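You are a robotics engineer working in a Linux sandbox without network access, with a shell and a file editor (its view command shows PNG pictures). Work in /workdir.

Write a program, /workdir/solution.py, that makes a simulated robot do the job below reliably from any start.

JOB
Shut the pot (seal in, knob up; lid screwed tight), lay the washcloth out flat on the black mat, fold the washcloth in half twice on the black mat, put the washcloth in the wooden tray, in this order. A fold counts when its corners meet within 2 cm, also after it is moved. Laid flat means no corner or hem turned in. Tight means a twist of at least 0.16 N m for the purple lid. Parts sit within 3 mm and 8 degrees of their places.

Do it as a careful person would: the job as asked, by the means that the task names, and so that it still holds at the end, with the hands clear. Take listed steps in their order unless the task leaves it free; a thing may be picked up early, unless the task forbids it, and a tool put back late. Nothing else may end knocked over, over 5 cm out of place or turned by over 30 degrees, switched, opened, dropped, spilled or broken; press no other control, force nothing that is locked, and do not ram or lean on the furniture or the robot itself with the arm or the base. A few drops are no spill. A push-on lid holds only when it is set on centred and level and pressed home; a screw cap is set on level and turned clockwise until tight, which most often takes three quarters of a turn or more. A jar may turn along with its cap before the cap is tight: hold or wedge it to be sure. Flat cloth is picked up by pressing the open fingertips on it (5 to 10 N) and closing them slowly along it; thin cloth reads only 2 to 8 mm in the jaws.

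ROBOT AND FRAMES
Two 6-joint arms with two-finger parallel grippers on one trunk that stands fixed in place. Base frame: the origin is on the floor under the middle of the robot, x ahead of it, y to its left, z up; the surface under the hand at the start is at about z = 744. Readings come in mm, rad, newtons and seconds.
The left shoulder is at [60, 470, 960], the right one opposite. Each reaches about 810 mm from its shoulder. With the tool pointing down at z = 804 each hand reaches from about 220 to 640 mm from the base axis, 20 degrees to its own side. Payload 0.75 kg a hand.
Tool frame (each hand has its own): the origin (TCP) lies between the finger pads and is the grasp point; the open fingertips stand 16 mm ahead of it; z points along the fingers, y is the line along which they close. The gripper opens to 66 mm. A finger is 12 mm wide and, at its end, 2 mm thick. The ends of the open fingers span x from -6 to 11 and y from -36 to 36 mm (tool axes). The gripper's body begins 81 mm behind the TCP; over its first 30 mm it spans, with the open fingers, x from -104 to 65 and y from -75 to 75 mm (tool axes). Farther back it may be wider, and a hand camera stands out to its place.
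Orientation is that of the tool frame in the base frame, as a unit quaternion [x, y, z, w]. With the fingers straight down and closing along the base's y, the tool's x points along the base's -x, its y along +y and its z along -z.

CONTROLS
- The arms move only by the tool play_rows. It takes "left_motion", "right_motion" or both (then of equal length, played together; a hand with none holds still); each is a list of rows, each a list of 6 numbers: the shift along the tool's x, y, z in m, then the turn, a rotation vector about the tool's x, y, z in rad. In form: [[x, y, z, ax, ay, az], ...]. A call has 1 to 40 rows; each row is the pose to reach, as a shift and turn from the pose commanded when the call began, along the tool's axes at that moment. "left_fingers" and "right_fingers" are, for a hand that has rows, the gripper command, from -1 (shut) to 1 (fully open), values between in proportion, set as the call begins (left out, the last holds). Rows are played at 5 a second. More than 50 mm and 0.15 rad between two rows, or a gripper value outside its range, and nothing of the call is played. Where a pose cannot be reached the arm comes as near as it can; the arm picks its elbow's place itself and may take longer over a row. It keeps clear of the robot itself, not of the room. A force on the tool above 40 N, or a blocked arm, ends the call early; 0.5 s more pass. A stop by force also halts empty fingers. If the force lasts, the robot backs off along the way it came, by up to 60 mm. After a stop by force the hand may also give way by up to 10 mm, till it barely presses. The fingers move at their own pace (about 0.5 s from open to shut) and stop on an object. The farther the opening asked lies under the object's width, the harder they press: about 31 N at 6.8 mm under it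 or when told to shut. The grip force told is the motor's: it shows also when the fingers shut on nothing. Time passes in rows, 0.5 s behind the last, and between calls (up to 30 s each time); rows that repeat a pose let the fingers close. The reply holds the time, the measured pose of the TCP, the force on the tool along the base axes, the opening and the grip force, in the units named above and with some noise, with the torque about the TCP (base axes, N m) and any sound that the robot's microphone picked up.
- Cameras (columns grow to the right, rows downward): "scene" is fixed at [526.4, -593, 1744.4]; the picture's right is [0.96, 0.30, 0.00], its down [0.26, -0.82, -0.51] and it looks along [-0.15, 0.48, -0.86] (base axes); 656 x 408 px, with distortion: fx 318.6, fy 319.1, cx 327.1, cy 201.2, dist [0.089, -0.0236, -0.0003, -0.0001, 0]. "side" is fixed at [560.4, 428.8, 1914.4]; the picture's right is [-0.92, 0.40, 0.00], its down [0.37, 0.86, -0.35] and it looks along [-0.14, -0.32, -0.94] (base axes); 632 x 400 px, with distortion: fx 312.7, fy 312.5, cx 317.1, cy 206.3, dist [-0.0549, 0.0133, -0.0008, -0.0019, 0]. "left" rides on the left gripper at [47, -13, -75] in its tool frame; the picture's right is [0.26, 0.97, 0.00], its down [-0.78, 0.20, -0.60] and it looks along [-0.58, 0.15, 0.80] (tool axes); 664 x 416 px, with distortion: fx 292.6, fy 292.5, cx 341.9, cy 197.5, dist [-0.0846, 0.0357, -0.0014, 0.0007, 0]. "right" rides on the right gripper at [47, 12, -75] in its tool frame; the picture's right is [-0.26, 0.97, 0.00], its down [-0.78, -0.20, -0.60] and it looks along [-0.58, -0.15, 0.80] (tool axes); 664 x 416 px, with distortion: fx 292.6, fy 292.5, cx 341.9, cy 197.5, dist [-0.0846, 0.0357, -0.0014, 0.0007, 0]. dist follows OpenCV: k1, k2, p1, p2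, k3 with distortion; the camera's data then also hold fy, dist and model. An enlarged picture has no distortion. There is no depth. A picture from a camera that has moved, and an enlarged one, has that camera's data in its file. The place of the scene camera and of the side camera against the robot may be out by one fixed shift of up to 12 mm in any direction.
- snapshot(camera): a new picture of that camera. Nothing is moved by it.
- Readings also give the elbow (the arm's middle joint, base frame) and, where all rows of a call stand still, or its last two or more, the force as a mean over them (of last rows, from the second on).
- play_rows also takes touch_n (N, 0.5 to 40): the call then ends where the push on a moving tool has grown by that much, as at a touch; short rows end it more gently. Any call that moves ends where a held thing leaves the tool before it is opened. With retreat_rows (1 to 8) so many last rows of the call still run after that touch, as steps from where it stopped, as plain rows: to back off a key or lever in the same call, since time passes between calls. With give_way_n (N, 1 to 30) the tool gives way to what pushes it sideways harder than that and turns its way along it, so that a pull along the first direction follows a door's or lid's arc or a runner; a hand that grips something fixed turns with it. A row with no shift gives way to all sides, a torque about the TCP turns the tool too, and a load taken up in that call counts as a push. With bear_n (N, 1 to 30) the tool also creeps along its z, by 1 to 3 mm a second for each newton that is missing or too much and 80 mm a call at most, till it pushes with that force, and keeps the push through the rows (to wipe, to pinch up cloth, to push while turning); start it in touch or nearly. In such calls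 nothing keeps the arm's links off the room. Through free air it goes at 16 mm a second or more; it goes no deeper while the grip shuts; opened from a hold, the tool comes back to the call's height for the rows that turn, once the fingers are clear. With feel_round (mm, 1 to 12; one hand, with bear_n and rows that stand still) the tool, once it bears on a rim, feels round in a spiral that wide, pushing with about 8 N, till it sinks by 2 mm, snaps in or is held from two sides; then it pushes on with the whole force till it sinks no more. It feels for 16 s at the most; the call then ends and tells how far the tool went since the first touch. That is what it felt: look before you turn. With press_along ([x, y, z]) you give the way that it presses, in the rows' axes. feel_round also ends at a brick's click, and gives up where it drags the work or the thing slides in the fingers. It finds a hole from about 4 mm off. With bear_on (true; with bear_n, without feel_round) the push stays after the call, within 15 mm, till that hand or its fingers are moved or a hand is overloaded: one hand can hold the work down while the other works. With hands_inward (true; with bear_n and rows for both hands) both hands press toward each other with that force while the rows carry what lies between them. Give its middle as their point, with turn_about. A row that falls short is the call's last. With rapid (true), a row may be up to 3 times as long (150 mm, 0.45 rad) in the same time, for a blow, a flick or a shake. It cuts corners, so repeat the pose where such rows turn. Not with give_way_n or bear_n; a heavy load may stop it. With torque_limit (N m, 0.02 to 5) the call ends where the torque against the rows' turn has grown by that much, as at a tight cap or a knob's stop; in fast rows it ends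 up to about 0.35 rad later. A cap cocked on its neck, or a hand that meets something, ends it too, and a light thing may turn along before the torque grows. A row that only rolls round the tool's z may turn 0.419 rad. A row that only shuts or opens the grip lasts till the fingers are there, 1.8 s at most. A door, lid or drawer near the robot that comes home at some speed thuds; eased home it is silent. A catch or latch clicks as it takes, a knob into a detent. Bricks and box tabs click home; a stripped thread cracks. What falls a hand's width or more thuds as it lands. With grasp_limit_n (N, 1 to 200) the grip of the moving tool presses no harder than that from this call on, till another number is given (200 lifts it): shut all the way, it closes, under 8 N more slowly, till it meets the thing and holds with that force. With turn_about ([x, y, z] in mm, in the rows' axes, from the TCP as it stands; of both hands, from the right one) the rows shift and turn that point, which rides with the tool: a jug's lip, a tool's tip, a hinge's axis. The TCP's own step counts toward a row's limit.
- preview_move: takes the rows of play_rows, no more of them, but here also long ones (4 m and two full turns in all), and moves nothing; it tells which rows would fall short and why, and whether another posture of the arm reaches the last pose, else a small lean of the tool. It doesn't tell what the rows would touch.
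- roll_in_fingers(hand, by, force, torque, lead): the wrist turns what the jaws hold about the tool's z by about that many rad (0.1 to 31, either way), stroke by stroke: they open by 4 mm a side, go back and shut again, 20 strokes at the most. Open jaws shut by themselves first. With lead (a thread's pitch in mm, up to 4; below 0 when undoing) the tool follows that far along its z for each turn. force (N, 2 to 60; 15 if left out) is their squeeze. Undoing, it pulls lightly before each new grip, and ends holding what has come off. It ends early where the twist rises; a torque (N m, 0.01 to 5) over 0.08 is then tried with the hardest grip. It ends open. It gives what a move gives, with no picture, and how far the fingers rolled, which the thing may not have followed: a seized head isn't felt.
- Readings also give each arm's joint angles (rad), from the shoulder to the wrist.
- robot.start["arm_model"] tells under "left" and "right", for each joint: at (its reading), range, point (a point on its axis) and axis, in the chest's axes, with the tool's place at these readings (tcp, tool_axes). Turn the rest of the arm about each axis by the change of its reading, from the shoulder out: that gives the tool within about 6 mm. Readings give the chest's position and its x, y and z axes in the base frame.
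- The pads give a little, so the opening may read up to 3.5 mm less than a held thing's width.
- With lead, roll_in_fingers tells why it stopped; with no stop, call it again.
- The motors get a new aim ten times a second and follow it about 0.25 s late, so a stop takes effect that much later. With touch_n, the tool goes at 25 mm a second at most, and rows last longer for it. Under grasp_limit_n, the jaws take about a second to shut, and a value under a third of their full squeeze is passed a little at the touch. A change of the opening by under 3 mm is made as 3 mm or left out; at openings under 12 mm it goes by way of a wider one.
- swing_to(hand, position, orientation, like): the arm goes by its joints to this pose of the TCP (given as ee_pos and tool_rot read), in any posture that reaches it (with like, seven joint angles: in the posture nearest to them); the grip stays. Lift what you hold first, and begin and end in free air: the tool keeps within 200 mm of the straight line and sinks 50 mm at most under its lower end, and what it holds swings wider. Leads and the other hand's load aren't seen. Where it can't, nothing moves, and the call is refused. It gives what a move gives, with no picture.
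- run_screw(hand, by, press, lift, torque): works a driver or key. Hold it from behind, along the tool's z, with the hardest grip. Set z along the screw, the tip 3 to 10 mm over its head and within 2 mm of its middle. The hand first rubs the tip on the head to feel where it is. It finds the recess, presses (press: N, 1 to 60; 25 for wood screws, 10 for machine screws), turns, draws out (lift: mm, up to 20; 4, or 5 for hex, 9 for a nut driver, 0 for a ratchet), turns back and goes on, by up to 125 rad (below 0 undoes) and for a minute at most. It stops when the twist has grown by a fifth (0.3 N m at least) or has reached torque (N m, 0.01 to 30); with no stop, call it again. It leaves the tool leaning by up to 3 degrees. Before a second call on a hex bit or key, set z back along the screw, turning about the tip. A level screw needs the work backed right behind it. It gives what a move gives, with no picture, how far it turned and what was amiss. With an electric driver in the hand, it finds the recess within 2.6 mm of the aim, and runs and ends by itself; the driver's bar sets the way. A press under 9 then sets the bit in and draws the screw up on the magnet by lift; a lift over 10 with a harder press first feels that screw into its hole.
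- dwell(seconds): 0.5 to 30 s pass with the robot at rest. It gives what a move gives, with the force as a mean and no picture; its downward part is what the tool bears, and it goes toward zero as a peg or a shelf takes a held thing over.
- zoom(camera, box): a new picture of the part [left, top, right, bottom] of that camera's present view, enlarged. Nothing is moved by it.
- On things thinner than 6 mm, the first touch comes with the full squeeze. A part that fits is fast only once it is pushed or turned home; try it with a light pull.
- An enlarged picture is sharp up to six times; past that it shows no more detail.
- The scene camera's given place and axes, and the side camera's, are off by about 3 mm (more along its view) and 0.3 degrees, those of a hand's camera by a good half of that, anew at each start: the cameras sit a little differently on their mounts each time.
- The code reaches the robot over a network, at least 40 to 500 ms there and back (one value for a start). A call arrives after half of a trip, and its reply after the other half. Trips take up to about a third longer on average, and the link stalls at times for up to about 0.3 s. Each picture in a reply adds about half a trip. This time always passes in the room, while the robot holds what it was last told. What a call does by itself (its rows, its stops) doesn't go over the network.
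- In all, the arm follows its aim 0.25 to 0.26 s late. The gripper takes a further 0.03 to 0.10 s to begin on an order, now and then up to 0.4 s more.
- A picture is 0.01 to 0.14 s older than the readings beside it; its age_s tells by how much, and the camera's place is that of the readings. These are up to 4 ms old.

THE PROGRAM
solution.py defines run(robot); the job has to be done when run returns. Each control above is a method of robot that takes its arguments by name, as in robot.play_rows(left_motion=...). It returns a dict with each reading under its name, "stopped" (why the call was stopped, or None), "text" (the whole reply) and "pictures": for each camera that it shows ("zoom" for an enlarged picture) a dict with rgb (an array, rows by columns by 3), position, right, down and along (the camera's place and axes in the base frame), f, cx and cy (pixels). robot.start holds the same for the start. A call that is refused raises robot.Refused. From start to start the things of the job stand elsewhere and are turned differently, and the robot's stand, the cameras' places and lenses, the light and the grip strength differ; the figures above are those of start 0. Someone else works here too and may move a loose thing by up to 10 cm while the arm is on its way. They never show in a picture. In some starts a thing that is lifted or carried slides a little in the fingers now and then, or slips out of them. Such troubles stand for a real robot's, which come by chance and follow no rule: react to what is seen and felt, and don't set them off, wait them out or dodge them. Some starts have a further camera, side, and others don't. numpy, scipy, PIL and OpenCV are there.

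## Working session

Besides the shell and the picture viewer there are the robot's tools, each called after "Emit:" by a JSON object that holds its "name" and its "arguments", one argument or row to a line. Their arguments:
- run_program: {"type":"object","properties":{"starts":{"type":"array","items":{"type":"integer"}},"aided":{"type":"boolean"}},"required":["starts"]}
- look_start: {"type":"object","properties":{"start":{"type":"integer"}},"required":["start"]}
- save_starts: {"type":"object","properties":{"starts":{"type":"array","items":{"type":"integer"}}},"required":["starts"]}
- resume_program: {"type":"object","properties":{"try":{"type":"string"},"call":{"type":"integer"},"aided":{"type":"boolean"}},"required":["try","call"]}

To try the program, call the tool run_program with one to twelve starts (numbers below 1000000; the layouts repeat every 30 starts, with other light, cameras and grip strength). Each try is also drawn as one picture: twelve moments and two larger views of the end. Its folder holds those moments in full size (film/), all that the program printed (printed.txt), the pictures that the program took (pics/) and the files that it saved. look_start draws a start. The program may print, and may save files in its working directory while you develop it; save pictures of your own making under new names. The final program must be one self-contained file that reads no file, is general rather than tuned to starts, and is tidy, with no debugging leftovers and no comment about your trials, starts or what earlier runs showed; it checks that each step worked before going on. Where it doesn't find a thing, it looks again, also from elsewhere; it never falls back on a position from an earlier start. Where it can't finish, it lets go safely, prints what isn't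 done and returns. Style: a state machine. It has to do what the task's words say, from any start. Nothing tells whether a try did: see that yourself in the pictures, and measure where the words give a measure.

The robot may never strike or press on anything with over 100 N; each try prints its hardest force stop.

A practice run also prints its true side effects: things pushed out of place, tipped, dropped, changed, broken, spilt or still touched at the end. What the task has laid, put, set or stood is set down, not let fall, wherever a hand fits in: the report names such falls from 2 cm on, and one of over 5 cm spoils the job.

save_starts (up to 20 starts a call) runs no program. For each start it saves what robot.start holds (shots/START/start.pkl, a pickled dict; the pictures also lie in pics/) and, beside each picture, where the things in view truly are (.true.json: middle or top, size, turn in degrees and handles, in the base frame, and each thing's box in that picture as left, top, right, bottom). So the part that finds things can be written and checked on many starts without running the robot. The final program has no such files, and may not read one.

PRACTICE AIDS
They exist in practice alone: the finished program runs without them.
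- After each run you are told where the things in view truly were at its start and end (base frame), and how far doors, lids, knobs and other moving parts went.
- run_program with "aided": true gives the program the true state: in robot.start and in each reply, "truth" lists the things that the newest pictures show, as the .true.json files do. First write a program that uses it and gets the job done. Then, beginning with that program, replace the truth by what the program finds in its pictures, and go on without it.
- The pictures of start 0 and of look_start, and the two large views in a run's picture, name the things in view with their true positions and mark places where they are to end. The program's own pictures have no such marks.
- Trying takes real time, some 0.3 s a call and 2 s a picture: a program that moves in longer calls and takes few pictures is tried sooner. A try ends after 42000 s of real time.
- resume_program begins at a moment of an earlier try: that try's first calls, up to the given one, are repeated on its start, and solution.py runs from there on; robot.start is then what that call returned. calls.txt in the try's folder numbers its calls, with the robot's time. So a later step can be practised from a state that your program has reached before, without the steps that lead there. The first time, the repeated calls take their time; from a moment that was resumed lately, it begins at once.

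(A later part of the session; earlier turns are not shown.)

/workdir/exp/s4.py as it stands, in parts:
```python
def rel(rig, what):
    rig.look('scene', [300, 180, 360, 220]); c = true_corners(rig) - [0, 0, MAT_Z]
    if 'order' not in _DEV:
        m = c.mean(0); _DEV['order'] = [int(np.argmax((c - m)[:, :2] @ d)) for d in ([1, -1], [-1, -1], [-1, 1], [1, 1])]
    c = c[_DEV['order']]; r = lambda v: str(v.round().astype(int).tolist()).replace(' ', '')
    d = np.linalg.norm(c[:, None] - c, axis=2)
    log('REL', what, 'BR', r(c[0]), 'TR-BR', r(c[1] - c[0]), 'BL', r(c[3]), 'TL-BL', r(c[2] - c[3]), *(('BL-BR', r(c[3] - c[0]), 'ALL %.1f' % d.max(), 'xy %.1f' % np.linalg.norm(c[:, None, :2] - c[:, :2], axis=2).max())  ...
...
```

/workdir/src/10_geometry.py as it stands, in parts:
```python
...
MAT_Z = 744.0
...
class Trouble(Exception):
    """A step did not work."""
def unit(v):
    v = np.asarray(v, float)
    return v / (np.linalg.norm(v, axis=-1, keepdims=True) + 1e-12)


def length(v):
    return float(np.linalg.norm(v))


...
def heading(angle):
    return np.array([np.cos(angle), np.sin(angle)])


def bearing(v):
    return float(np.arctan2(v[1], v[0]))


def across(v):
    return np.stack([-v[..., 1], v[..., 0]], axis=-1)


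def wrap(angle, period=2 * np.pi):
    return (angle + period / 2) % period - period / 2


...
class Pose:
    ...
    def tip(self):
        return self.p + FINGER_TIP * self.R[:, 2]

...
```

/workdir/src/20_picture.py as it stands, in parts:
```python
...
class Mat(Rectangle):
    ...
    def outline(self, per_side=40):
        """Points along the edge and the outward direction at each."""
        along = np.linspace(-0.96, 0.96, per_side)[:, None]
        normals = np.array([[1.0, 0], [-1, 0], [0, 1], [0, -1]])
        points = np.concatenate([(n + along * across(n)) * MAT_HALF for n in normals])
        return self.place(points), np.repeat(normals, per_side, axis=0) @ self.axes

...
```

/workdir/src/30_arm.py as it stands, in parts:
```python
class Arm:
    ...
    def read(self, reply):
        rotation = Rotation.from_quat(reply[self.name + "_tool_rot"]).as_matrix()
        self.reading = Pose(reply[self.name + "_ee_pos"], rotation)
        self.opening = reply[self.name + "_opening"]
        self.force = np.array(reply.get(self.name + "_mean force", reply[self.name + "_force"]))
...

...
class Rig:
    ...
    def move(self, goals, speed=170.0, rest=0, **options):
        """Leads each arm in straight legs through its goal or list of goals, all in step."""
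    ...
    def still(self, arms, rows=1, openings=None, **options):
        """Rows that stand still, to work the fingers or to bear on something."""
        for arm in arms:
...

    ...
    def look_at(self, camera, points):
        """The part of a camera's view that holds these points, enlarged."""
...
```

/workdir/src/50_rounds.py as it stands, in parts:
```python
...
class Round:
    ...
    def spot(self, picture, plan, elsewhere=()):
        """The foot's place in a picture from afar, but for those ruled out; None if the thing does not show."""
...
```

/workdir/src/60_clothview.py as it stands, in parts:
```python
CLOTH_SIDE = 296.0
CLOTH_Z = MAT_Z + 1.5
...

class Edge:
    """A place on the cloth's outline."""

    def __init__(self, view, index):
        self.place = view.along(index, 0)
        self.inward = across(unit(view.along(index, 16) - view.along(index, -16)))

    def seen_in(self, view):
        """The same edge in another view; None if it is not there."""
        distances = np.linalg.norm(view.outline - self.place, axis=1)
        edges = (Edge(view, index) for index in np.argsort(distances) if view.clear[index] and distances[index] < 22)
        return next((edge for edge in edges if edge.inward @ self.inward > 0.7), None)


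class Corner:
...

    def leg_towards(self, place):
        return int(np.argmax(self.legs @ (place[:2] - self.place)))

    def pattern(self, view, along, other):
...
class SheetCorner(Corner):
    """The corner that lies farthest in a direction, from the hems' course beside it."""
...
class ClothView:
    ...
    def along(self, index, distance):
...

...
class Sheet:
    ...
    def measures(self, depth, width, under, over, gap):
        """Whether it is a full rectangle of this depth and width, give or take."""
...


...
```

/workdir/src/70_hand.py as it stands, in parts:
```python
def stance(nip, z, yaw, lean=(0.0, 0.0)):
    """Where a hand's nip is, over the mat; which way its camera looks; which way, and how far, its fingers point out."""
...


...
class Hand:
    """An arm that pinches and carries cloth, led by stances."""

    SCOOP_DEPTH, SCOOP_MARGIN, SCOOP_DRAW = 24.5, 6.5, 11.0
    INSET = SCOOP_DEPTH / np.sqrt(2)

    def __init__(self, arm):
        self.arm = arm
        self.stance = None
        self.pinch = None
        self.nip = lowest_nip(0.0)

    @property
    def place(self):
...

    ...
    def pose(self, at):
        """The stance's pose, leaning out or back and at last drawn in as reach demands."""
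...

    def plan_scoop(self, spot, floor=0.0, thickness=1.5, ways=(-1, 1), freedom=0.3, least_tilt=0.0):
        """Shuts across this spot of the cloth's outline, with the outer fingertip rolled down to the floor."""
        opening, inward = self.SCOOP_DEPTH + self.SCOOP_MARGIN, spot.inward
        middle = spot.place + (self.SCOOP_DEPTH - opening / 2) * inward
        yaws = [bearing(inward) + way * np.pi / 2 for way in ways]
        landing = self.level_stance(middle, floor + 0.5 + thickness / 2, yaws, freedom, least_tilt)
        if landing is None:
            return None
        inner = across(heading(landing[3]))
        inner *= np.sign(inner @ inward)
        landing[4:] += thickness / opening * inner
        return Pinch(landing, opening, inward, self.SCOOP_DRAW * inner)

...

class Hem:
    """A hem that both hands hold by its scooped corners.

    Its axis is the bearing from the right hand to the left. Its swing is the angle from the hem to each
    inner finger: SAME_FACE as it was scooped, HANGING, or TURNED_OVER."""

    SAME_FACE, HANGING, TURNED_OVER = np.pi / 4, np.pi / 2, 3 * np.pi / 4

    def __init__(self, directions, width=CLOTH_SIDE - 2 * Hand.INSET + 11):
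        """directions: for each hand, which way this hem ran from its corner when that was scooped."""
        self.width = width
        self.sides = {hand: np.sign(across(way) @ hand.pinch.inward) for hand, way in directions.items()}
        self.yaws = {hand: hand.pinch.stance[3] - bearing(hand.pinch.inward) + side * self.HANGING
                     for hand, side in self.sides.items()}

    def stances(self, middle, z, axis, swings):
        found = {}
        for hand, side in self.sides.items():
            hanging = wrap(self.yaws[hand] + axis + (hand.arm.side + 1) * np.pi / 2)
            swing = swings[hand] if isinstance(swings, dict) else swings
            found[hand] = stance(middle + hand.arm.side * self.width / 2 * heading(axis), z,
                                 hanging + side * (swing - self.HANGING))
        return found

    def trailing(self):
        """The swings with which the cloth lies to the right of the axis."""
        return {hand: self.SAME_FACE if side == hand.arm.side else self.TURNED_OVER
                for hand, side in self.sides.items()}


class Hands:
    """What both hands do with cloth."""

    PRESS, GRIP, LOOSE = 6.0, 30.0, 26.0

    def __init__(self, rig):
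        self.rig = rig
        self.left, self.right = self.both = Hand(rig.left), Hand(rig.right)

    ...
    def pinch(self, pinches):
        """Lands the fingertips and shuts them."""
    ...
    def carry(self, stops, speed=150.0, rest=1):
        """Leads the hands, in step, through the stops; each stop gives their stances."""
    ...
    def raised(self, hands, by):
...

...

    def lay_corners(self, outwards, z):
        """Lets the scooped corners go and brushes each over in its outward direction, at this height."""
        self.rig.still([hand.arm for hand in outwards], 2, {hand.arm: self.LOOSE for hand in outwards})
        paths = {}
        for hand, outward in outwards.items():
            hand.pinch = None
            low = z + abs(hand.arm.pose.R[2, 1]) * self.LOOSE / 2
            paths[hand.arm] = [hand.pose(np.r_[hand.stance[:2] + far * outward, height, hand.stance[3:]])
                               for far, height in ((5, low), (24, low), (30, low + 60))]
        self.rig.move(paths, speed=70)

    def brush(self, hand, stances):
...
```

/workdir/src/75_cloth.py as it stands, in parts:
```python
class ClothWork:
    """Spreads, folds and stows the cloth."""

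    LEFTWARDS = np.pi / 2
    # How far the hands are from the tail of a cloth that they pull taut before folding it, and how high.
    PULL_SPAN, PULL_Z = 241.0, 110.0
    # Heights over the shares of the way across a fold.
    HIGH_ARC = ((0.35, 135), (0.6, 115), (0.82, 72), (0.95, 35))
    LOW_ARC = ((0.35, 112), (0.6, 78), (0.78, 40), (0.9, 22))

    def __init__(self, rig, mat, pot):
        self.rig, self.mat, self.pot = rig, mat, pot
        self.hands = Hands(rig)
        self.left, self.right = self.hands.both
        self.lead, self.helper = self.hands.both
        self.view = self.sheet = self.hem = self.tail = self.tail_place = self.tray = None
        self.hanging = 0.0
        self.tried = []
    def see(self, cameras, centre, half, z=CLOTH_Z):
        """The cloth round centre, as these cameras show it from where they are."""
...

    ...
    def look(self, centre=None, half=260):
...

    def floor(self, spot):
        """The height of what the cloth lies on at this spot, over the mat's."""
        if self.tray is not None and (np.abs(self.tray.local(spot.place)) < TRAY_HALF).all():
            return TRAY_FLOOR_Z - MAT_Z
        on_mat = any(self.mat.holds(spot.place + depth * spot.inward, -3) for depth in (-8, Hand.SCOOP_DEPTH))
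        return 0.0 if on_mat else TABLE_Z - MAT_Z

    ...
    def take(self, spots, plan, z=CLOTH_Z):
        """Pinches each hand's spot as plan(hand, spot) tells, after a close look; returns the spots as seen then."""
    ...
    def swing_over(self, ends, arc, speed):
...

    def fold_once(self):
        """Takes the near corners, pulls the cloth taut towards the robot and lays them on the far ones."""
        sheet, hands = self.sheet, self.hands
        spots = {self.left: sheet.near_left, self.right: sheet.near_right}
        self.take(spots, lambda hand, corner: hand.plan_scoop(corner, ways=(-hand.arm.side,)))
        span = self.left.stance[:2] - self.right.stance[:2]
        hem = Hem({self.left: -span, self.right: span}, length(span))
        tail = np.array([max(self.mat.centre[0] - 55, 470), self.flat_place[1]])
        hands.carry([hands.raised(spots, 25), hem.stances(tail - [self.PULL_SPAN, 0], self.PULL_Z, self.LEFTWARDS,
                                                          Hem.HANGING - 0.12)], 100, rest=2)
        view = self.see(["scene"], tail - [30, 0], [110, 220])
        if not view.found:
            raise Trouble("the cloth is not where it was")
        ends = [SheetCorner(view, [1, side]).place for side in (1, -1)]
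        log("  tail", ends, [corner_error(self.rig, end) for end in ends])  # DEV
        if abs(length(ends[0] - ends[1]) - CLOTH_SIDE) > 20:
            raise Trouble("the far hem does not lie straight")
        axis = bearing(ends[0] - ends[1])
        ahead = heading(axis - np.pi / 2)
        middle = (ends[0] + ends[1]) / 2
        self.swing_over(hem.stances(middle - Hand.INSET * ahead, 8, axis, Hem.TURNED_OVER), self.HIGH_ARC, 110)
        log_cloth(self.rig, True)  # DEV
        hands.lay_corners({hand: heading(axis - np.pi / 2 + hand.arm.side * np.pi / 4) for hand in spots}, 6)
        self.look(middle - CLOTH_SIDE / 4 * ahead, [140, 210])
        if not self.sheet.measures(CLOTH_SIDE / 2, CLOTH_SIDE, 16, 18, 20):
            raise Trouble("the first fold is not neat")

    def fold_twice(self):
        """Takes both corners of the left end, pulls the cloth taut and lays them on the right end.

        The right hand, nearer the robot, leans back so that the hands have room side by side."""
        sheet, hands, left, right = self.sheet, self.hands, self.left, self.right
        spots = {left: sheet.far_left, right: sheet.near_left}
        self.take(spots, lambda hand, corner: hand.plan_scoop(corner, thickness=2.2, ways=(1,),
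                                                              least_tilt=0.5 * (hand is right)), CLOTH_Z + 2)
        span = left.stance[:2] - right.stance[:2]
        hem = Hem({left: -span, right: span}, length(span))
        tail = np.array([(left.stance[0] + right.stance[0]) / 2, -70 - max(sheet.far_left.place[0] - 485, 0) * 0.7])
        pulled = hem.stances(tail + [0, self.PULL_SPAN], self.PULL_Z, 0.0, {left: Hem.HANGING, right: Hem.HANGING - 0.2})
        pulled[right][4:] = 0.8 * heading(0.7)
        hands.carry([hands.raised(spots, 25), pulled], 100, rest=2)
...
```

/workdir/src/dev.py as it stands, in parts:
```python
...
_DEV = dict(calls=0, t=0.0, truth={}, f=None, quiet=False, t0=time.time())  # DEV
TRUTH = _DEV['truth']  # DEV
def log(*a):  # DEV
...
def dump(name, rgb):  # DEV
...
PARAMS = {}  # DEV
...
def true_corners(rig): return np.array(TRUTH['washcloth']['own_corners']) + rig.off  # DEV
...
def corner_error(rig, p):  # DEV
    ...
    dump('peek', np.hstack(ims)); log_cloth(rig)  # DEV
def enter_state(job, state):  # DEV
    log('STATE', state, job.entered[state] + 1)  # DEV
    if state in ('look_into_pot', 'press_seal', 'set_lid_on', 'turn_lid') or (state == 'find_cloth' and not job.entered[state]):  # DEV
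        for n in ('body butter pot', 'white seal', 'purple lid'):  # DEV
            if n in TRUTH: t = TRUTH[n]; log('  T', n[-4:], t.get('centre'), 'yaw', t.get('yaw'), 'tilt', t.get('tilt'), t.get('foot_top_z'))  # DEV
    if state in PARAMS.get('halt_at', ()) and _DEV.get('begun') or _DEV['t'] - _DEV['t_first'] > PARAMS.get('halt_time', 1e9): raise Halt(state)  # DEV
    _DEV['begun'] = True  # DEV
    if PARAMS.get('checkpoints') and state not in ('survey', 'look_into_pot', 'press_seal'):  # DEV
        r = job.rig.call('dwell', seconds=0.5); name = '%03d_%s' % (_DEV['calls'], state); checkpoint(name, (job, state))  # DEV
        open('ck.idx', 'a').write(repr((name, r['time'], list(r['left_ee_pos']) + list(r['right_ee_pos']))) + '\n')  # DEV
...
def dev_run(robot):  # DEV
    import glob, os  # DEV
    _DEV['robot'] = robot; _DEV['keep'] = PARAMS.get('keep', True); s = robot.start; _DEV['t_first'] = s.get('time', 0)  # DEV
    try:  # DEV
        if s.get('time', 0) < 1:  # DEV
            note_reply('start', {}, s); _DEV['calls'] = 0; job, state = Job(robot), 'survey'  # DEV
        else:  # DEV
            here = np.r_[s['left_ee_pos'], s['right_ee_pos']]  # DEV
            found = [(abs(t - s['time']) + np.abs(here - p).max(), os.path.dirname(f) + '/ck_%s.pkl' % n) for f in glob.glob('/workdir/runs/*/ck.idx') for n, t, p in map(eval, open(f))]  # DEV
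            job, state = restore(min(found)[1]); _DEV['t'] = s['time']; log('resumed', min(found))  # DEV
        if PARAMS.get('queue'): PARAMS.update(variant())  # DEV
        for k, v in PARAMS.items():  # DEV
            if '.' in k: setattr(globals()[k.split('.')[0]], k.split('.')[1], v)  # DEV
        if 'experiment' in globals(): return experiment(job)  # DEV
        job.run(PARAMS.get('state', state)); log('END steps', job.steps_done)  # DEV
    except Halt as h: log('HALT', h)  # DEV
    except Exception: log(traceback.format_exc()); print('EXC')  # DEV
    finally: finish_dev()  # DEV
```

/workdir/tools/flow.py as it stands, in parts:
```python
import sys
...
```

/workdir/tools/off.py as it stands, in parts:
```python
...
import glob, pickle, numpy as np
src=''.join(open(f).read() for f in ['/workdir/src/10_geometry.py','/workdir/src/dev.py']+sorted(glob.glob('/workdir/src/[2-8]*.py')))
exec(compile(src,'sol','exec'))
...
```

```bash
cd /workdir && cat src/30_arm.py
```

```text
class Arm:
    """One arm: its geometry, its calibration and the play that friction gives its joints."""

    PLAY = np.array([1.2, 10.5, 6.5, 0.8, 3.2, 2.4]) / 1000
    STIFFNESS = np.array([72, 265, 227, 47, 78, 12]) * 1000.0
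    # Joint offsets, sag, shoulder shift, link lengths, and the camera mount's turn and shift.
    SPREAD = np.r_[0.02, 0.015, 0.015, 0.06, 0.06, 0.08, [0.008] * 3, 10, 10, 5, 2.5, 2.5, [0.005] * 3, [1.5] * 3]
    STRETCH = 575.0
    BODY = np.array([[x, y, z] for x, y in ((-104, -35), (-104, 35), (65, -40), (65, 40), (0, -75), (0, 75))
                     for z in (-81, -140)], float)

    def __init__(self, name, start):
        model = start["arm_model"][name]
        points = np.array(model["point"], float)
        self.name = name
        self.side = 1.0 if name == LEFT else -1.0
        self.shoulder = np.array(start["chest position"]) + points[1]
        self.upper, self.fore = length(points[3] - points[1]), length(points[5] - points[3])
        self.hand = length(model["tcp"] - points[5])
        self.calibration = np.zeros(len(self.SPREAD))
        self.lag = np.zeros(6)
        self.strain = np.zeros(6)
        self.fingers = None
        self.walls = np.full(2, np.inf)
        self.read(start)
        self.mount = self.reading.inverse() @ Picture(start["pictures"][name]).pose

    def read(self, reply):
        rotation = Rotation.from_quat(reply[self.name + "_tool_rot"]).as_matrix()
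        self.reading = Pose(reply[self.name + "_ee_pos"], rotation)
        self.opening = reply[self.name + "_opening"]
        self.force = np.array(reply.get(self.name + "_mean force", reply[self.name + "_force"]))
        self.moment = np.array(reply[self.name + "_moment"])

    @property
    def pose(self):
        return self.true_pose(self.reading)

    def wrist(self, pose):
        return pose.p - self.hand * pose.R[:, 2]

    def joints(self, pose):
        """The six joint axes, and a point on each, with the tool at this pose."""
        wrist = self.wrist(pose)
        span = wrist - self.shoulder
        pitch = unit([-span[1], span[0], 0.0])
        distance = min(length(span), self.upper + self.fore - 1)
        bend = np.arccos((self.upper ** 2 + distance ** 2 - self.fore ** 2) / (2 * self.upper * distance))
        elbow = self.shoulder + self.upper * turn(-bend * pitch) @ unit(span)
        forearm = unit(wrist - elbow)
        axes = np.array([UP, pitch, pitch, forearm, unit(np.cross(forearm, pose.R[:, 2])), pose.R[:, 2]])
        return axes, np.array([self.shoulder, self.shoulder, elbow, wrist, wrist, wrist])

    def jacobian(self, pose):
        axes, points = self.joints(pose)
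        return np.hstack([axes, np.cross(axes, pose.p - points)]).T

    def true_pose(self, reading, calibration=None, joints=None):
        x = self.calibration if calibration is None else calibration
        axes, points = joints or self.joints(reading)
        load = (points[3] + reading.p) / 2
        levers = (np.cross(load - points, -UP) * axes).sum(axis=1) / 400
        angles = x[:6] + np.array([0, x[6], x[7], x[8], x[8], 0]) * levers
        p, R = reading.p, reading.R
        for axis, point, angle in zip(axes[::-1], points[::-1], angles[::-1]):
            joint = turn(axis * angle)
            p, R = point + joint @ (p - point), joint @ R
        return Pose(p + x[9:12] + x[12] * unit(points[2] - points[1]) + x[13] * axes[3], R)

    def reading_for(self, pose, rounds=3):
        reading = pose
        for _ in range(rounds):
            reading = reading @ self.true_pose(reading).inverse() @ pose
        return reading

    def true_mount(self, calibration=None):
        x = self.calibration if calibration is None else calibration
        return self.mount.twisted(x[14:20])

    def place_picture(self, picture):
        """Gives a picture from this hand its calibrated pose."""
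        if not hasattr(picture, "reading"):
            picture.reading = picture.pose @ self.mount.inverse()
        picture.tool = self.true_pose(picture.reading)
        picture.pose = picture.tool @ self.true_mount()

    def calibrate(self, pictures, mat, reaches):
        """Fits the calibration to the mat's edges; returns how many edge points agree."""
        joints = [self.joints(picture.reading) for picture in pictures]
        for reach in reaches:
            matches = [mat.match_edge(picture, reach) for picture in pictures]

            def misses(x):
                mount = self.true_mount(x)
                return np.concatenate([match.misses(self.true_pose(match.picture.reading, x, j) @ mount)
                                       for match, j in zip(matches, joints)])

            self.calibration = robust_fit(misses, self.SPREAD, self.calibration, max(1.5, reach / 8), rounds=3)
            for picture in pictures:
                self.place_picture(picture)
        errors = np.abs(misses(self.calibration))
        log("calibrate", self.name, len(errors), (errors < 1.5).sum(), np.median(errors).round(2), np.degrees(self.calibration[:9]), self.calibration[9:14], np.degrees(self.calibration[14:17]), self.calibration[17:])  # DEV
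        return int((errors < 1.5).sum())

    def reaches(self, pose, stretch=STRETCH):
        body = pose.p + self.BODY @ pose.R.T
        if (length(self.wrist(pose) - self.shoulder) > stretch + 40
                or (body[:, :2] > self.walls - 8).any() or body[:, 2].min() < MAT_Z + 15):
            return False
        reading = self.reading_for(pose, 1)
        axes, points = self.joints(reading)
        span = points[3] - self.shoulder
        roll = np.arccos(np.clip(axes[4] @ reading.R[:, 1], -1, 1))
        bend = np.arccos(axes[3] @ axes[5])
        return (length(span) < stretch and length(span[:2]) > 120
                and points[2, 2] - self.shoulder[2] > 0.185 * self.upper
                and 0.3 < bend < 2.05 and roll < 2.8 and axes[4] @ axes[1] > 0.3)

    def balls(self):
        """Centres and radii of balls that fill the arm as it stands."""
        pose = self.pose
        points = self.joints(pose)[1]
        chain = [(points[1], 70), (points[2], 65), (points[3], 60), (pose.p - 120 * pose.R[:, 2], 105),
                 (pose.p - 45 * pose.R[:, 2], 55), (pose.tip, 8 + self.opening / 2)]
        return [(a + (b - a) * t, r + (s - r) * t)
                for (a, r), (b, s) in zip(chain, chain[1:]) for t in np.linspace(0, 1, 8)]

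    def azimuth(self, point):
        return bearing(np.asarray(point)[:2] - self.shoulder[:2])

    def roll(self, pose):
        """The hand's yaw, were it not leaning, from the arm's own heading."""
        upright = turn(tilt_of(pose.R) * unit(np.cross(pose.R[:, 2], -UP))) @ pose.R
        return wrap(bearing(-upright[:, 0]) - self.azimuth(pose.p))

    def pushing(self, pose, force):
        """The pose to aim at for the soft joints to push with this force at the fingertips of pose."""
        jacobian = self.jacobian(pose)
        torques = jacobian.T @ np.r_[np.cross(pose.tip - pose.p, force), force]
        return pose.twisted(jacobian @ (torques / self.STIFFNESS))

    @property
    def aim(self):
        """Where the hand would be if it touched nothing."""
        return self.true_pose(self.reading.twisted(self.strain))

    @property
    def command(self):
        """What the motors were last told, as a reading."""
        free = self.reading.twisted(self.strain)
        return free.twisted(self.jacobian(free) @ self.lag)

    def rows(self, poses):
        """Rows that lead through these poses, with each joint's play taken up, and the play that is left."""
        previous, command = self.reading.twisted(self.strain), self.command
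        lag, rows = self.lag, [np.zeros(6)]
        for pose in poses:
            reading = self.reading_for(pose)
            jacobian = self.jacobian(reading)
            change = np.linalg.lstsq(jacobian, previous.twist_to(reading), rcond=None)[0]
            lag = np.clip(lag + change * self.PLAY / 0.0006, -self.PLAY, self.PLAY)
            row = command.inverse() @ reading.twisted(jacobian @ lag)
            spin = rotation_vector(row.R)
            spin += 2 * np.pi * unit(spin) * np.round((rows[-1][3:] - spin) @ unit(spin) / (2 * np.pi))
            step = np.r_[row.p / 1000, spin] - rows[-1]
            rows.append(rows[-1] + step / max(1, length(step[:3]) / 0.049, length(step[3:]) / 0.147))
            previous = reading
        return np.round(rows[1:], 5).tolist(), lag


class Rig:
    """The robot: calibrated moves and pictures."""

    def __init__(self, robot):
        self.robot = robot
        self.left, self.right = Arm(LEFT, robot.start), Arm(RIGHT, robot.start)
        self.arms = (self.left, self.right)
        self.first = {name: Picture(data) for name, data in robot.start["pictures"].items()}
        self.fixed = {name: picture.pose for name, picture in self.first.items() if name not in (LEFT, RIGHT)}
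        self.reply = robot.start

    def other(self, arm):
        return self.right if arm is self.left else self.left

    def call(self, control, **arguments):
        try:
            self.reply = getattr(self.robot, control)(**arguments)
        except self.robot.Refused as refusal:
            raise Trouble(f"{control} was refused: {refusal}") from refusal
        note_reply(control, arguments, self.reply)  # DEV
        if LEFT + "_ee_pos" in self.reply:
            for arm in self.arms:
                arm.read(self.reply)
        return self.reply

    def play(self, paths, openings=None, touching=False, **options):
        """Plays a pose a row for each arm in paths; returns why it stopped early, if it did."""
        count = max(len(path) for path in paths.values())
        for first in range(0, count, 40):
            arguments, lags, ends = dict(options), {}, {}
            for arm, path in paths.items():
                poses = (path + path[-1:] * (count - len(path)))[first:first + 40]
                arguments[arm.name + "_motion"], lags[arm] = arm.rows(poses)
                ends[arm] = arm.reading_for(poses[-1])
                if openings and arm in openings:
                    arguments[arm.name + "_fingers"] = float(np.clip(2 * openings[arm] / FULL_OPENING - 1, -1, 1))
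            reply = self.call("play_rows", **arguments)
            stopped = reply["stopped"] or next((key for key in reply if "out of reach" in key), None)
            for arm in paths:
                note_lag(arm, lags[arm], ends[arm], paths[arm], touching or stopped)  # DEV
                if not stopped:
                    arm.lag, arm.strain = lags[arm], touching * arm.reading.twist_to(ends[arm])
                elif "row's line" in stopped:
                    arm.lag = lags[arm]
                else:
                    arm.lag, arm.strain = np.zeros(6), np.zeros(6)
            if stopped:
                return stopped
        return None

    def move(self, goals, speed=170.0, rest=0, **options):
        """Leads each arm in straight legs through its goal or list of goals, all in step."""
        legs = {arm: [arm.aim] + (goal if isinstance(goal, list) else [goal]) for arm, goal in goals.items()}
        count = max(len(stops) for stops in legs.values())
        paths = {arm: [] for arm in goals}
        for k in range(1, count):
            starts = {arm: stops[min(k - 1, len(stops) - 1)] for arm, stops in legs.items()}
            twists = {arm: starts[arm].twist_to(stops[min(k, len(stops) - 1)]) for arm, stops in legs.items()}
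            rows = max(max(length(t[3:]) / (speed / 5), length(t[:3]) / 0.12) for t in twists.values())
            rows = max(1, int(np.ceil(rows)))
            for arm in goals:
                paths[arm] += [starts[arm].twisted(twists[arm] * i / rows) for i in range(1, rows + 1)]
        return self.play({arm: path + path[-1:] * rest for arm, path in paths.items()}, **options)

    def settle(self, arm, pose, tolerance=1.2, **options):
        """Moves the hand to pose and corrects what it falls short by."""
        for _ in range(3):
            stopped = self.move({arm: pose}, rest=2, **options)
            log("   settle", arm.pose.twist_to(pose)[3:], np.degrees(arm.pose.twist_to(pose)[:3]))  # DEV
            if stopped or length(arm.pose.p - pose.p) < tolerance:
                break
        return stopped

    def press(self, arm, pose, force):
        """Presses down on what the hand meets at pose, till about that force is read."""
        asked = 0.4 * force
        for _ in range(6):
            stopped = self.move({arm: arm.pushing(pose, -asked * UP)}, speed=40, rest=2, touching=True)
            log("   press", asked, arm.force, pose.twist_to(arm.pose)[3:])  # DEV
            if stopped or force - arm.force[2] < 2.0:
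                break
            asked += 0.55 * (force - arm.force[2])
        return stopped

    def ease(self, arms):
        """Takes the push off without moving the hands."""
        motions = {}
        for arm in arms:
            row = arm.command.inverse() @ arm.reading
            whole = np.r_[row.p / 1000, rotation_vector(row.R)]
            motions[arm.name + "_motion"] = [(whole * share).tolist() for share in (0.25, 0.5, 0.75, 1.0)]
            arm.lag, arm.strain = np.zeros(6), np.zeros(6)
        self.call("play_rows", **motions)

    def shut(self, arms, force=200, rows=3):
        """Shuts the fingers where they stand."""
        aims = {arm: arm.reading.twisted(arm.strain) for arm in arms}
        self.still(arms, rows, {arm: 0 for arm in arms}, grasp_limit_n=force)
        for arm in arms:
            arm.strain = arm.reading.twist_to(aims[arm])

    def still(self, arms, rows=1, openings=None, **options):
        """Rows that stand still, to work the fingers or to bear on something."""
        for arm in arms:
            options[arm.name + "_motion"] = [[0.0] * 6] * rows
            if openings and arm in openings:
                options[arm.name + "_fingers"] = float(np.clip(2 * openings[arm] / FULL_OPENING - 1, -1, 1))
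        return self.call("play_rows", **options)["stopped"]

    def look(self, camera, box=None):
        """A picture, enlarged if a box is given, with its calibrated pose."""
        if box is None:
            data = self.call("snapshot", camera=camera)["pictures"][camera]
        else:
            data = self.call("zoom", camera=camera, box=[int(round(v)) for v in box])["pictures"]["zoom"]
        picture = Picture(data, self.first[camera].table_colour)
        if camera in self.fixed:
            picture.pose = self.fixed[camera]
        else:
            getattr(self, camera).place_picture(picture)
        self.mark_hidden(camera, picture)
        note_picture(camera, picture)  # DEV
        return picture

    def mark_hidden(self, camera, picture):
        """Marks the pixels in which the robot itself shows."""
        picture.hidden = np.zeros(picture.rgb.shape[:2], np.float32)
        for arm in self.arms:
            if arm.name != camera:
                for centre, radius in arm.balls():
                    depth = (centre - picture.pose.p) @ picture.pose.R[:, 2]
                    if depth > radius:
                        pixel = picture.project(centre).astype(int).tolist()
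                        cv2.circle(picture.hidden, pixel, int(picture.focal[0] * radius / depth), 1.0, -1)
            elif arm.fingers is not None:
                pixels = np.indices(picture.size).T
                whole = self.first[camera].project(picture.pose.p + picture.rays(pixels), picture.pose)
                picture.hidden = np.fmax(picture.hidden, picture.sample(whole, arm.fingers))

    def look_at(self, camera, points):
        """The part of a camera's view that holds these points, enlarged."""
        first = self.first[camera]
        if camera in self.fixed:
            pose = self.fixed[camera]
        else:
            pose = getattr(self, camera).pose @ getattr(self, camera).true_mount()
        pixels = np.clip(first.project(points, pose), 0, first.size)
        low, high = pixels.min(axis=0), pixels.max(axis=0)
        if (high - low).min() < 12:
            return self.look(camera)
        return self.look(camera, np.r_[low, high])
```

```bash
cd /workdir && cp -r src src_ctx8 && python3 - <<'E'
import re
p='src/60_clothview.py'; s=open(p).read()
s=s.replace('''class Edge:
    """A place on the cloth's outline."""

    def __init__(self, view, index):
        self.place = view.along(index, 0)
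        self.inward = across(unit(view.along(index, 16) - view.along(index, -16)))
''','''class Spot:
    """A place on the cloth's rim, and the way into the cloth from there."""

    def __init__(self, place, inward):
        self.place, self.inward = place, inward


class Edge(Spot):
    """A place on the cloth's outline."""

    def __init__(self, view, index):
        super().__init__(view.along(index, 0), across(unit(view.along(index, 16) - view.along(index, -16))))
''')
s=s.replace('''    def leg_towards(self, place):
        return int(np.argmax(self.legs @ (place[:2] - self.place)))
''','''    def leg_along(self, way):
        return int(np.argmax(self.legs @ way))

    def beside(self, leg, distance=22.0):
        """The spot on one of its hems, this far from the tip."""
        normal = across(self.legs[leg])
        return Spot(self.place + distance * self.legs[leg], normal * np.sign(normal @ self.inward))
''')
open(p,'w').write(s)

p='src/70_hand.py'; s=open(p).read()
s=s.replace('''    SCOOP_DEPTH, SCOOP_MARGIN, SCOOP_DRAW = 24.5, 6.5, 11.0
    INSET = SCOOP_DEPTH / np.sqrt(2)
''','''    # The inner fingertip lands this far inside the hem: any deeper, and the hem is pinched double and stays creased.
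    SCOOP_DEPTH, SCOOP_MARGIN, SCOOP_DRAW = 19.0, 6.5, 7.0
''')
s=s.replace('''    def plan_scoop(self, spot, floor=0.0, thickness=1.5, ways=(-1, 1), freedom=0.3, least_tilt=0.0):
        """Shuts across this spot of the cloth's outline, with the outer fingertip rolled down to the floor."""
        opening, inward = self.SCOOP_DEPTH + self.SCOOP_MARGIN, spot.inward
        middle = spot.place + (self.SCOOP_DEPTH - opening / 2) * inward
''','''    def plan_scoop(self, spot, floor=0.0, thickness=1.5, ways=(-1, 1), freedom=0.3, least_tilt=0.0, depth=None):
        """Shuts across this spot of the cloth's outline, with the outer fingertip rolled down to the floor."""
        depth = depth or self.SCOOP_DEPTH
        opening, inward = depth + self.SCOOP_MARGIN, spot.inward
        middle = spot.place + (depth - opening / 2) * inward
''')
a=s.index('class Hem:'); b=s.index('class Hands:')
s=s[:a]+'''class Hem:
    """A hem that both hands hold by its scooped corners.

    Its axis is the bearing from the right hand to the left. A hand's flip tells how far the cloth has swung
    over under it: SAME_FACE as it was scooped, HANGING, or TURNED_OVER."""

    SAME_FACE, HANGING, TURNED_OVER = -1.0, 0.0, 1.0

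    def __init__(self, corners, ways, width):
        """ways: for each hand, which way this hem ran from its corner when that was scooped."""
        self.width = width
        self.sides, self.yaws, self.twists = {}, {}, {}
        for hand, way in ways.items():
            side = self.sides[hand] = np.sign(across(way) @ corners[hand].inward)
            self.yaws[hand] = hand.pinch.stance[3] - bearing(hand.pinch.inward) + side * np.pi / 2
            self.twists[hand] = side * min(np.arcsin(np.clip(unit(way) @ hand.pinch.inward, -1, 1)), 1.1)

    def stances(self, middle, z, axis, flips=HANGING):
        found = {}
        for hand, twist in self.twists.items():
            hanging = wrap(self.yaws[hand] + axis + (hand.arm.side + 1) * np.pi / 2)
            flip = flips[hand] if isinstance(flips, dict) else flips
            found[hand] = stance(middle + hand.arm.side * self.width / 2 * heading(axis), z, hanging + flip * twist)
        return found

    def trailing(self):
        """The flips with which the cloth lies to the right of the axis."""
        return {hand: self.SAME_FACE if side == hand.arm.side else self.TURNED_OVER
                for hand, side in self.sides.items()}


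'''+s[b:]
s=s.replace('''    def lay_corners(self, outwards, z):
        """Lets the scooped corners go and brushes each over in its outward direction, at this height."""
        self.rig.still([hand.arm for hand in outwards], 2, {hand.arm: self.LOOSE for hand in outwards})
        paths = {}
        for hand, outward in outwards.items():
            hand.pinch = None
            low = z + abs(hand.arm.pose.R[2, 1]) * self.LOOSE / 2
            paths[hand.arm] = [hand.pose(np.r_[hand.stance[:2] + far * outward, height, hand.stance[3:]])
                               for far, height in ((5, low), (24, low), (30, low + 60))]
        self.rig.move(paths, speed=70)
''','''    def lay_corners(self, outwards, z, far=20):
        """Lets the scooped corners go and brushes each over, across the fingers and outwards, at this height."""
        rel(self.rig, 'held')  # DEV
        self.rig.still([hand.arm for hand in outwards], 2, {hand.arm: self.LOOSE for hand in outwards})
        rel(self.rig, 'opened')  # DEV
        paths = {}
        for hand, outward in outwards.items():
            hand.pinch = None
            way = across(heading(hand.stance[3]))
            way *= np.sign(way @ outward)
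            low = z + abs(hand.arm.pose.R[2, 1]) * self.LOOSE / 2
            paths[hand.arm] = [hand.pose(np.r_[hand.stance[:2] + distance * way, height, hand.stance[3:]])
                               for distance, height in ((4, low), (far, low), (far + 4, low + 60))]
        self.rig.move(paths, speed=70)
        rel(self.rig, 'brushed')  # DEV
''')
open(p,'w').write(s)

p='src/75_cloth.py'; s=open(p).read()
a=s.index('    def fold_once(self):'); b=s.index('    @property\n    def lies_folded')
s=s[:a]+'''    def fold_once(self):
        """Takes the near hem beside its corners, pulls the cloth taut towards the robot and lays it on the far hem."""
        def plan(hand, corner):
            return hand.plan_scoop(corner.beside(corner.leg_along([0, -hand.arm.side])), ways=(-hand.arm.side,))

        hands, left, right = self.hands, self.left, self.right
        _DEV.pop('order', None); rel(self.rig, 'flat')  # DEV
        corners = self.take({left: self.sheet.near_left, right: self.sheet.near_right}, plan)
        span = left.stance[:2] - right.stance[:2]
        hem = Hem(corners, {left: -span, right: span}, length(span))
        left_inset = (corners[left].place - left.stance[:2]) @ unit(span)
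        tail = np.array([max(self.mat.centre[0] - 55, 470), self.FOLD_Y])
        hands.carry([hands.raised(corners, 25), hem.stances(tail - [self.PULL_SPAN, 0], self.PULL_Z, self.LEFTWARDS)],
                    100, rest=2)
        view = self.see(["scene"], tail - [30, 0], [110, 220])
        if not view.found:
            raise Trouble("the cloth is not where it was")
        ends = [SheetCorner(view, [1, side]).place for side in (1, -1)]
        log("  tail", ends, [corner_error(self.rig, end) for end in ends], "left inset", left_inset)  # DEV
        if abs(length(ends[0] - ends[1]) - CLOTH_SIDE) > 20:
            raise Trouble("the far hem does not lie straight")
        axis = bearing(ends[0] - ends[1])
        ahead = heading(axis - np.pi / 2)
        middle = ends[0] - (left_inset + hem.width / 2 + F['left1']) * heading(axis) - F['inset1'] * ahead
        self.swing_over(hem.stances(middle, 8, axis), self.HIGH_ARC, 110)
        hands.lay_corners({left: ahead, right: ahead}, 7)
        self.look(middle - CLOTH_SIDE / 4 * ahead, [140, 210])
        shots(self.rig, 'fold1', ends)  # DEV
        if not self.sheet.measures(CLOTH_SIDE / 2, CLOTH_SIDE, 16, 18, 20):
            raise Trouble("the first fold is not neat")

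    def fold_twice(self):
        """Takes both layers of the left end, by the open corner and by the folded one, and lays them on the right end.

        The right hand, nearer the robot, leans back so that the hands have room side by side."""
        def plan(hand, corner):
            if hand is right:
                return hand.plan_scoop(corner, thickness=2.2, ways=(1,), least_tilt=0.5, depth=24.5)
            return hand.plan_scoop(corner.beside(corner.leg_along([-1, 0]), F['hem2']), thickness=F['thick2'], ways=(1,), depth=F['d2'])

        sheet, hands, left, right = self.sheet, self.hands, self.left, self.right
        corners = self.take({left: sheet.far_left, right: sheet.near_left}, plan, CLOTH_Z + 2)
        span = left.stance[:2] - right.stance[:2]
        hem = Hem(corners, {left: -span, right: span}, length(span))
        far_inset = (corners[left].place - left.stance[:2]) @ unit(sheet.far_left.place - sheet.near_left.place)
        tail, axis = sheet.far_right.place, bearing(sheet.far_right.place - sheet.far_left.place) + np.pi / 2
        ahead = heading(axis - np.pi / 2)
        middle = tail - (far_inset + hem.width / 2) * heading(axis) - F['inset2'] * ahead
        ends = hem.stances(middle, F['z2'], axis, {left: Hem.HANGING, right: 0.65 * Hem.TURNED_OVER})
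        ends[right][4:] = 0.65 * heading(0.1)
        log("  tail", tail, corner_error(self.rig, tail), "far inset", far_inset); rel(self.rig, 'shut')  # DEV
        self.swing_over(ends, F['arc2'], 100)
        hands.lay_corners({left: ahead, right: ahead}, F['bz2'], F['far2'])
        self.look(tail + CLOTH_SIDE / np.sqrt(8) * sheet.far_right.inward, 140)
        shots(self.rig, 'fold2', [tail, tail - 140 * heading(axis)])  # DEV
        if not self.lies_folded:
            raise Trouble("the second fold is not neat")

'''+s[b:]
s=s.replace('''    LOW_ARC = ((0.35, 112), (0.6, 78), (0.78, 40), (0.9, 22))
''','''    FOLD_Y = 40.0
''')
s='''F = dict(left1=1, inset1=10, hem2=22, thick2=2.5, d2=19, inset2=14, z2=11, bz2=11, far2=20,
         arc2=((0.03, 25), (0.2, 85), (0.45, 112), (0.7, 85), (0.88, 42), (0.96, 22)))


'''+s
s=s.replace("Hand.INSET","Hand.SCOOP_DEPTH")
open(p,'w').write(s)

p='src/dev.py'; s=open(p).read()
s=s.replace("def enter_state(job, state):",'''def rel(rig, what):  # DEV
    if 'washcloth' not in TRUTH or not PARAMS.get('peek'): return  # DEV
    rig.look('scene', [300, 180, 360, 220]); c = true_corners(rig) - [0, 0, MAT_Z]  # DEV
    if not hasattr(rig, 'order') or what == 'flat':  # DEV
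        if what != 'flat': return  # DEV
        m = c.mean(0); rig.order = [int(np.argmax((c - m)[:, :2] @ d)) for d in ([1, -1], [-1, -1], [-1, 1], [1, 1])]  # DEV
    c = c[rig.order]; r = lambda v: str(v.round().astype(int).tolist()).replace(' ', ''); d = np.linalg.norm(c[:, None] - c, axis=2)  # DEV
    if what == 'flat' or d[0, 1] < 80: log('REL', what, *(rig.order if what == 'flat' else ()), 'BR', r(c[0]), 'TR-BR', r(c[1] - c[0]), 'BL', r(c[3]), 'TL-BL', r(c[2] - c[3]), *(('BL-BR', r(c[3] - c[0]), 'ALL %.1f' % d.max(), 'xy %.1f' % np.linalg.norm(c[:, None, :2] - c[:, :2], axis=2).max()) if d.max() < 100 else ()))  # DEV
def shots(rig, name, places, half=45):  # DEV
    if not PARAMS.get('peek'): return  # DEV
    boxes = [np.array([[p[0] + a * half, p[1] + b * half, z] for a in (-1, 1) for b in (-1, 1) for z in (744, 770)]) for p in places]  # DEV
    dump(name, np.hstack([cv2.resize(rig.look_at('scene', box).rgb[:, 120:540], (250, 247)) for box in boxes]))  # DEV
def enter_state(job, state):''')
s=s.replace("            if '.' in k: setattr","            if k in globals().get('F', ()): F[k] = v  # DEV\n            if '.' in k: setattr")
open(p,'w').write(s)
E
sed -i "s/        _DEV.pop('order', None); rel/        rel/" src/75_cloth.py
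./mk 'peek=1,checkpoints=1,state="fold_once",halt_trouble=("fold_once","fold_twice","stow")'; cat runs/050_start12/ck.idx | cut -c1-40
```

```text
('021_find_cloth', 24.4, [302.1, 433.2, 
('027_judge_cloth', 30.1, [419.1, 393.9,
('028_trail', 31.3, [419.2, 393.9, 1171.
('043_stretch', 66.5, [646.2, 150.4, 769
('066_lay', 108.8, [446.9, -6.4, 761.1, 
('076_judge_cloth', 133.9, [362.2, 143.9
('077_iron', 135.1, [362.2, 143.8, 1132.
('090_judge_cloth', 156.6, [357.6, 150.9
('099_lay', 168.7, [651.7, 96.8, 758.4, 
('109_judge_cloth', 192.4, [360.2, 145.9
('118_lay', 204.4, [642.2, 100.5, 759.2,
('128_judge_cloth', 227.9, [361.8, 143.0
('129_fold_once', 229.1, [361.9, 142.9, 
('148_fold_twice', 256.7, [298.6, 139.0,
```

Emit:
{"name": "resume_program", "arguments": {
  "try": "050_start12",
  "call": 129,
  "aided": true
}}

```text
start 12: the program ran to its end; ended at 334 s after 71 calls; force stops 0; side effects: none; picture: runs/064_start12/film.png
truly, at the start (base frame, mm): body butter pot middle [391.0, 278.0, 766.0], turned 90.0 degrees; white seal middle [386.0, 436.0, 746.0], turned -82.0 degrees; purple lid middle [470.0, 508.0, 750.0], turned -61.0 degrees; washcloth middle [575.0, 326.0, 755.0], its own corners [[622.0, 331.0, 745.0], [620.0, 248.0, 741.0], [535.0, 310.0, 741.0], [547.0, 486.0, 742.0]], 36% lying open; black mat top [540.0, 0.0, 744.0], turned -90.0 degrees; cloth tray top [584.0, -380.0, 746.0], turned -85.0 degrees
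truly, at the end (base frame, mm): body butter pot middle [391.0, 278.0, 766.0], turned 90.0 degrees; white seal middle [386.0, 436.0, 746.0], turned -82.0 degrees; purple lid middle [470.0, 508.0, 750.0], turned -61.0 degrees; washcloth middle [582.0, -375.0, 755.0], its own corners [[666.0, -439.0, 747.0], [662.0, -444.0, 757.0], [669.0, -443.0, 768.0], [516.0, -310.0, 750.0]], 25% lying open; black mat top [540.0, 0.0, 744.0], turned -90.0 degrees; cloth tray top [584.0, -380.0, 746.0], turned -85.0 degrees; wooden tray middle [584.0, -380.0, 754.0], turned -85.0 degrees
Done.
```

```bash
cd /workdir && X="carried\|cloth \[" ./lg 064; rm -f viz/a.png; python3 tools/flow.py 0.8 runs/064_start12/d*.jpg
```

```text
== runs/064_start12/
[129 229s] resumed (np.float64(0.20000000000004547), '/workdir/runs/050_start12/ck_129_fold_once.pkl')
[129 229s] STATE fold_once 1
[131 230s] REL flat 0 1 2 3 BR [643,-179,6] TR-BR [-293,12,-5] BL [653,112,1] TL-BL [-293,12,6]
[133 234s]   close look left [359.6 126.8] [-0.9  0.1] err [-0.1  2.8] [-1.1  3. ]
[134 234s]   close look right [ 351.5 -171.2] [-1.3 -0.8] err [ 1.8 -4.2] [ 0.5 -5. ]
[136 238s]   landed left [364.2 104.8   1.2] off [ 2.  -1.2 -0.1] yaw -91.8 lean [ 3.4 -0.1] roll 3.24 [-8.5  6.7 11.3]
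[136 238s]   landed right [ 356.4 -149.9    1.2] off [ 0.8  0.2 -0.2] yaw 90.19 lean [3.4 0. ] roll 2.83 [-9.8 -7.5 16.2]
[137 240s]   shut left 1.9 moved [ 5.3 -6.9  2. ] roll 3.57 [-2.7  1.2  8.3]
[137 240s]   shut right 1.9 moved [7.2 0.6 0.4] roll 3.31 [-4.2 -4.1 12.4]
[141 244s]   tail [array([484.7, 182.7]), array([ 475.3, -112.4])] [array([-4. ,  7.7]), array([-0.4, -0.5])] left inset 28.77
[143 248s] REL held BR [476,-111,8] TR-BR [-11,16,16] BL [490,178,1] TL-BL [-15,-12,17]
[145 250s] REL opened BR [476,-112,6] TR-BR [-1,6,8] BL [489,177,1] TL-BL [-3,-2,9]
[147 252s] REL brushed BR [477,-112,4] TR-BR [-1,4,10] BL [489,177,1] TL-BL [-3,-2,9]
[151 256s] sheet [408.2  35.8] sides [143.3 301.6 143.9 294.5] fill 1.023 gaps [1.4 1.2 1.  2.1] shown 1.0 turn -1.74 scores [0.8, 0.9, 1.0, 1.0]
[153 256s] STATE fold_twice 1
[156 263s]   close look left [483.8 180.9] [ 2.9 -1.8] err [-1.9  5.9] [-2.   2.1]
[157 263s]   close look right [340.7 188.6] [-2.8  0.5] err [-145.    13.6] [-147.8   14. ]
[159 268s]   landed left [464.4 174.1   1.8] off [ 0.5 -0.4  0.3] yaw -3.4 lean [-0.3 -5.6] roll 5.34 [-7.7  7.8 10.5]
[159 268s]   landed right [343.9 182.4   1.6] off [-0.   0.6  1. ] yaw 53.62 lean [27.1 29.9] roll -4.44 [ 4.3 11.3  3.9]
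[160 270s]   shut left 1.7 moved [ 4.1 -6.8  6.3] roll 5.9 [-3.3  3.5 12.3]
[160 270s]   shut right 1.9 moved [14.5 -5.9  1.8] roll -3.49 [4.1 7.8 3.9]
[162 270s]   tail [ 476.  -113.5] [-0.7 -1.5] far inset 17.56
[163 270s] REL shut BR [477,-112,4] TR-BR [-1,6,10] BL [489,176,1] TL-BL [-1,1,9]
[165 276s] REL held BR [477,-112,1] TR-BR [1,4,7] BL [377,42,6] TL-BL [100,-137,13]
[167 278s] REL opened BR [477,-112,1] TR-BR [0,5,8] BL [377,43,4] TL-BL [97,-154,12]
[169 280s] REL brushed BR [477,-112,3] TR-BR [0,5,9] BL [377,41,6] TL-BL [102,-152,16]
[173 285s] sheet [406.1 -41. ] sides [150.6 138.1 146.6 147. ] fill 1.030 gaps [3.2 3.3 0.9 2.4] shown 1.0 turn -1.07 scores [0.2, 0.0, 0.2, 0.3]
[175 285s] STATE stow 1
[180 293s] tray [ 581.6 -375.5] 6.0 1.39
[182 298s]   close look right [ 478.6 -113.5] [ 1.2 -5.2] err [ 1.8 -1.5] [ 3.  -6.7]
[184 302s]   landed right [ 465.  -103.8    0.5] off [ 0.9 -0.7  0.8] yaw -45.16 lean [ 0. -0.] roll 0.11 [4.3 2.5 9.9]
[185 308s]   shut right 5.5 moved [-1.6 -1.8  0.6] roll 0.07 [ 2.8  1.5 13.9]
[189 313s] tray [ 577.6 -379.5] 6.0 1.37
[196 329s] sheet [ 576.5 -369.9] sides [156.2 154.  137.1 145.6] fill 0.967 gaps [ 5.  19.9 11.1  2. ] shown 1.0 turn 11.43 scores [-0.3, 0.0, 0.3, 0.0]
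[199 331s] tray [ 581.6 -375.5] 6.0 1.15
[200 334s] END steps 4
[200 334s] real seconds 220.86
```

View /workdir/viz/a.png

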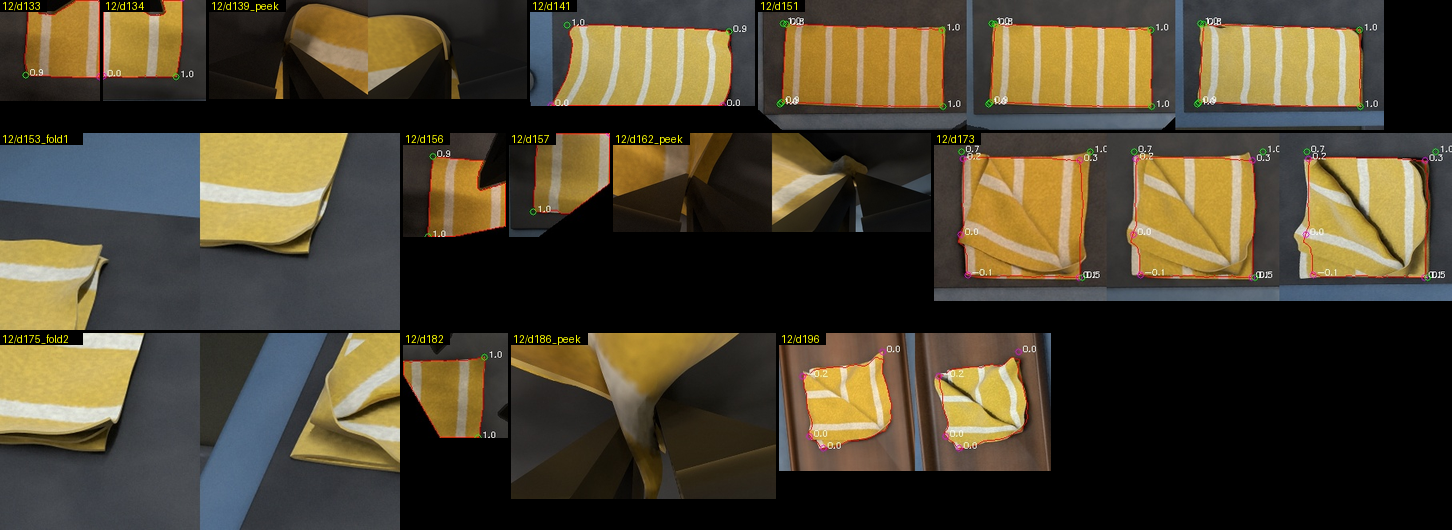

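```bash
cd /workdir && cat > queue.txt <<'E'
['065', dict(thick2=5, d2=19), dict(thick2=5, d2=23), dict(thick2=8, d2=21)]
E
./mk 'queue=1,peek=1,halt_at=("stow",),halt_trouble=("fold_once","fold_twice","stow")'; cat runs/064_start12/ck.idx | cut -c1-40; grep -n "dwell" runs/064_start12/calls.txt | tail -3
```

```text
('130_fold_once', 230.3, [361.9, 142.8, 
('154_fold_twice', 259.0, [303.0, 172.4,
('176_stow', 287.5, [300.1, 139.0, 1147.
130:130 230.3 s dwell
154:154 259.0 s dwell
176:176 287.5 s dwell
```

Emit:
{"name": "resume_program", "arguments": {
  "try": "064_start12",
  "call": 154,
  "aided": true
}}

```text
start 12: the program ran to its end; ended at 300 s after 29 calls; force stops 0; side effects: none; picture: runs/065_start12/film.png
truly, at the start (base frame, mm): body butter pot middle [391.0, 278.0, 766.0], turned 90.0 degrees; white seal middle [386.0, 436.0, 746.0], turned -82.0 degrees; purple lid middle [470.0, 508.0, 750.0], turned -61.0 degrees; washcloth middle [575.0, 326.0, 755.0], its own corners [[622.0, 331.0, 745.0], [620.0, 248.0, 741.0], [535.0, 310.0, 741.0], [547.0, 486.0, 742.0]], 36% lying open; black mat top [540.0, 0.0, 744.0], turned -90.0 degrees; cloth tray top [584.0, -380.0, 746.0], turned -85.0 degrees
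truly, at the end (base frame, mm): body butter pot middle [391.0, 278.0, 766.0], turned 90.0 degrees; white seal middle [386.0, 436.0, 746.0], turned -82.0 degrees; purple lid middle [470.0, 508.0, 750.0], turned -61.0 degrees; washcloth middle [415.0, -45.0, 748.0], its own corners [[486.0, -120.0, 746.0], [486.0, -123.0, 754.0], [487.0, -122.0, 756.0], [378.0, 27.0, 754.0]], 27% lying open; black mat top [540.0, 0.0, 744.0], turned -90.0 degrees; cloth tray top [584.0, -380.0, 746.0], turned -85.0 degrees
```

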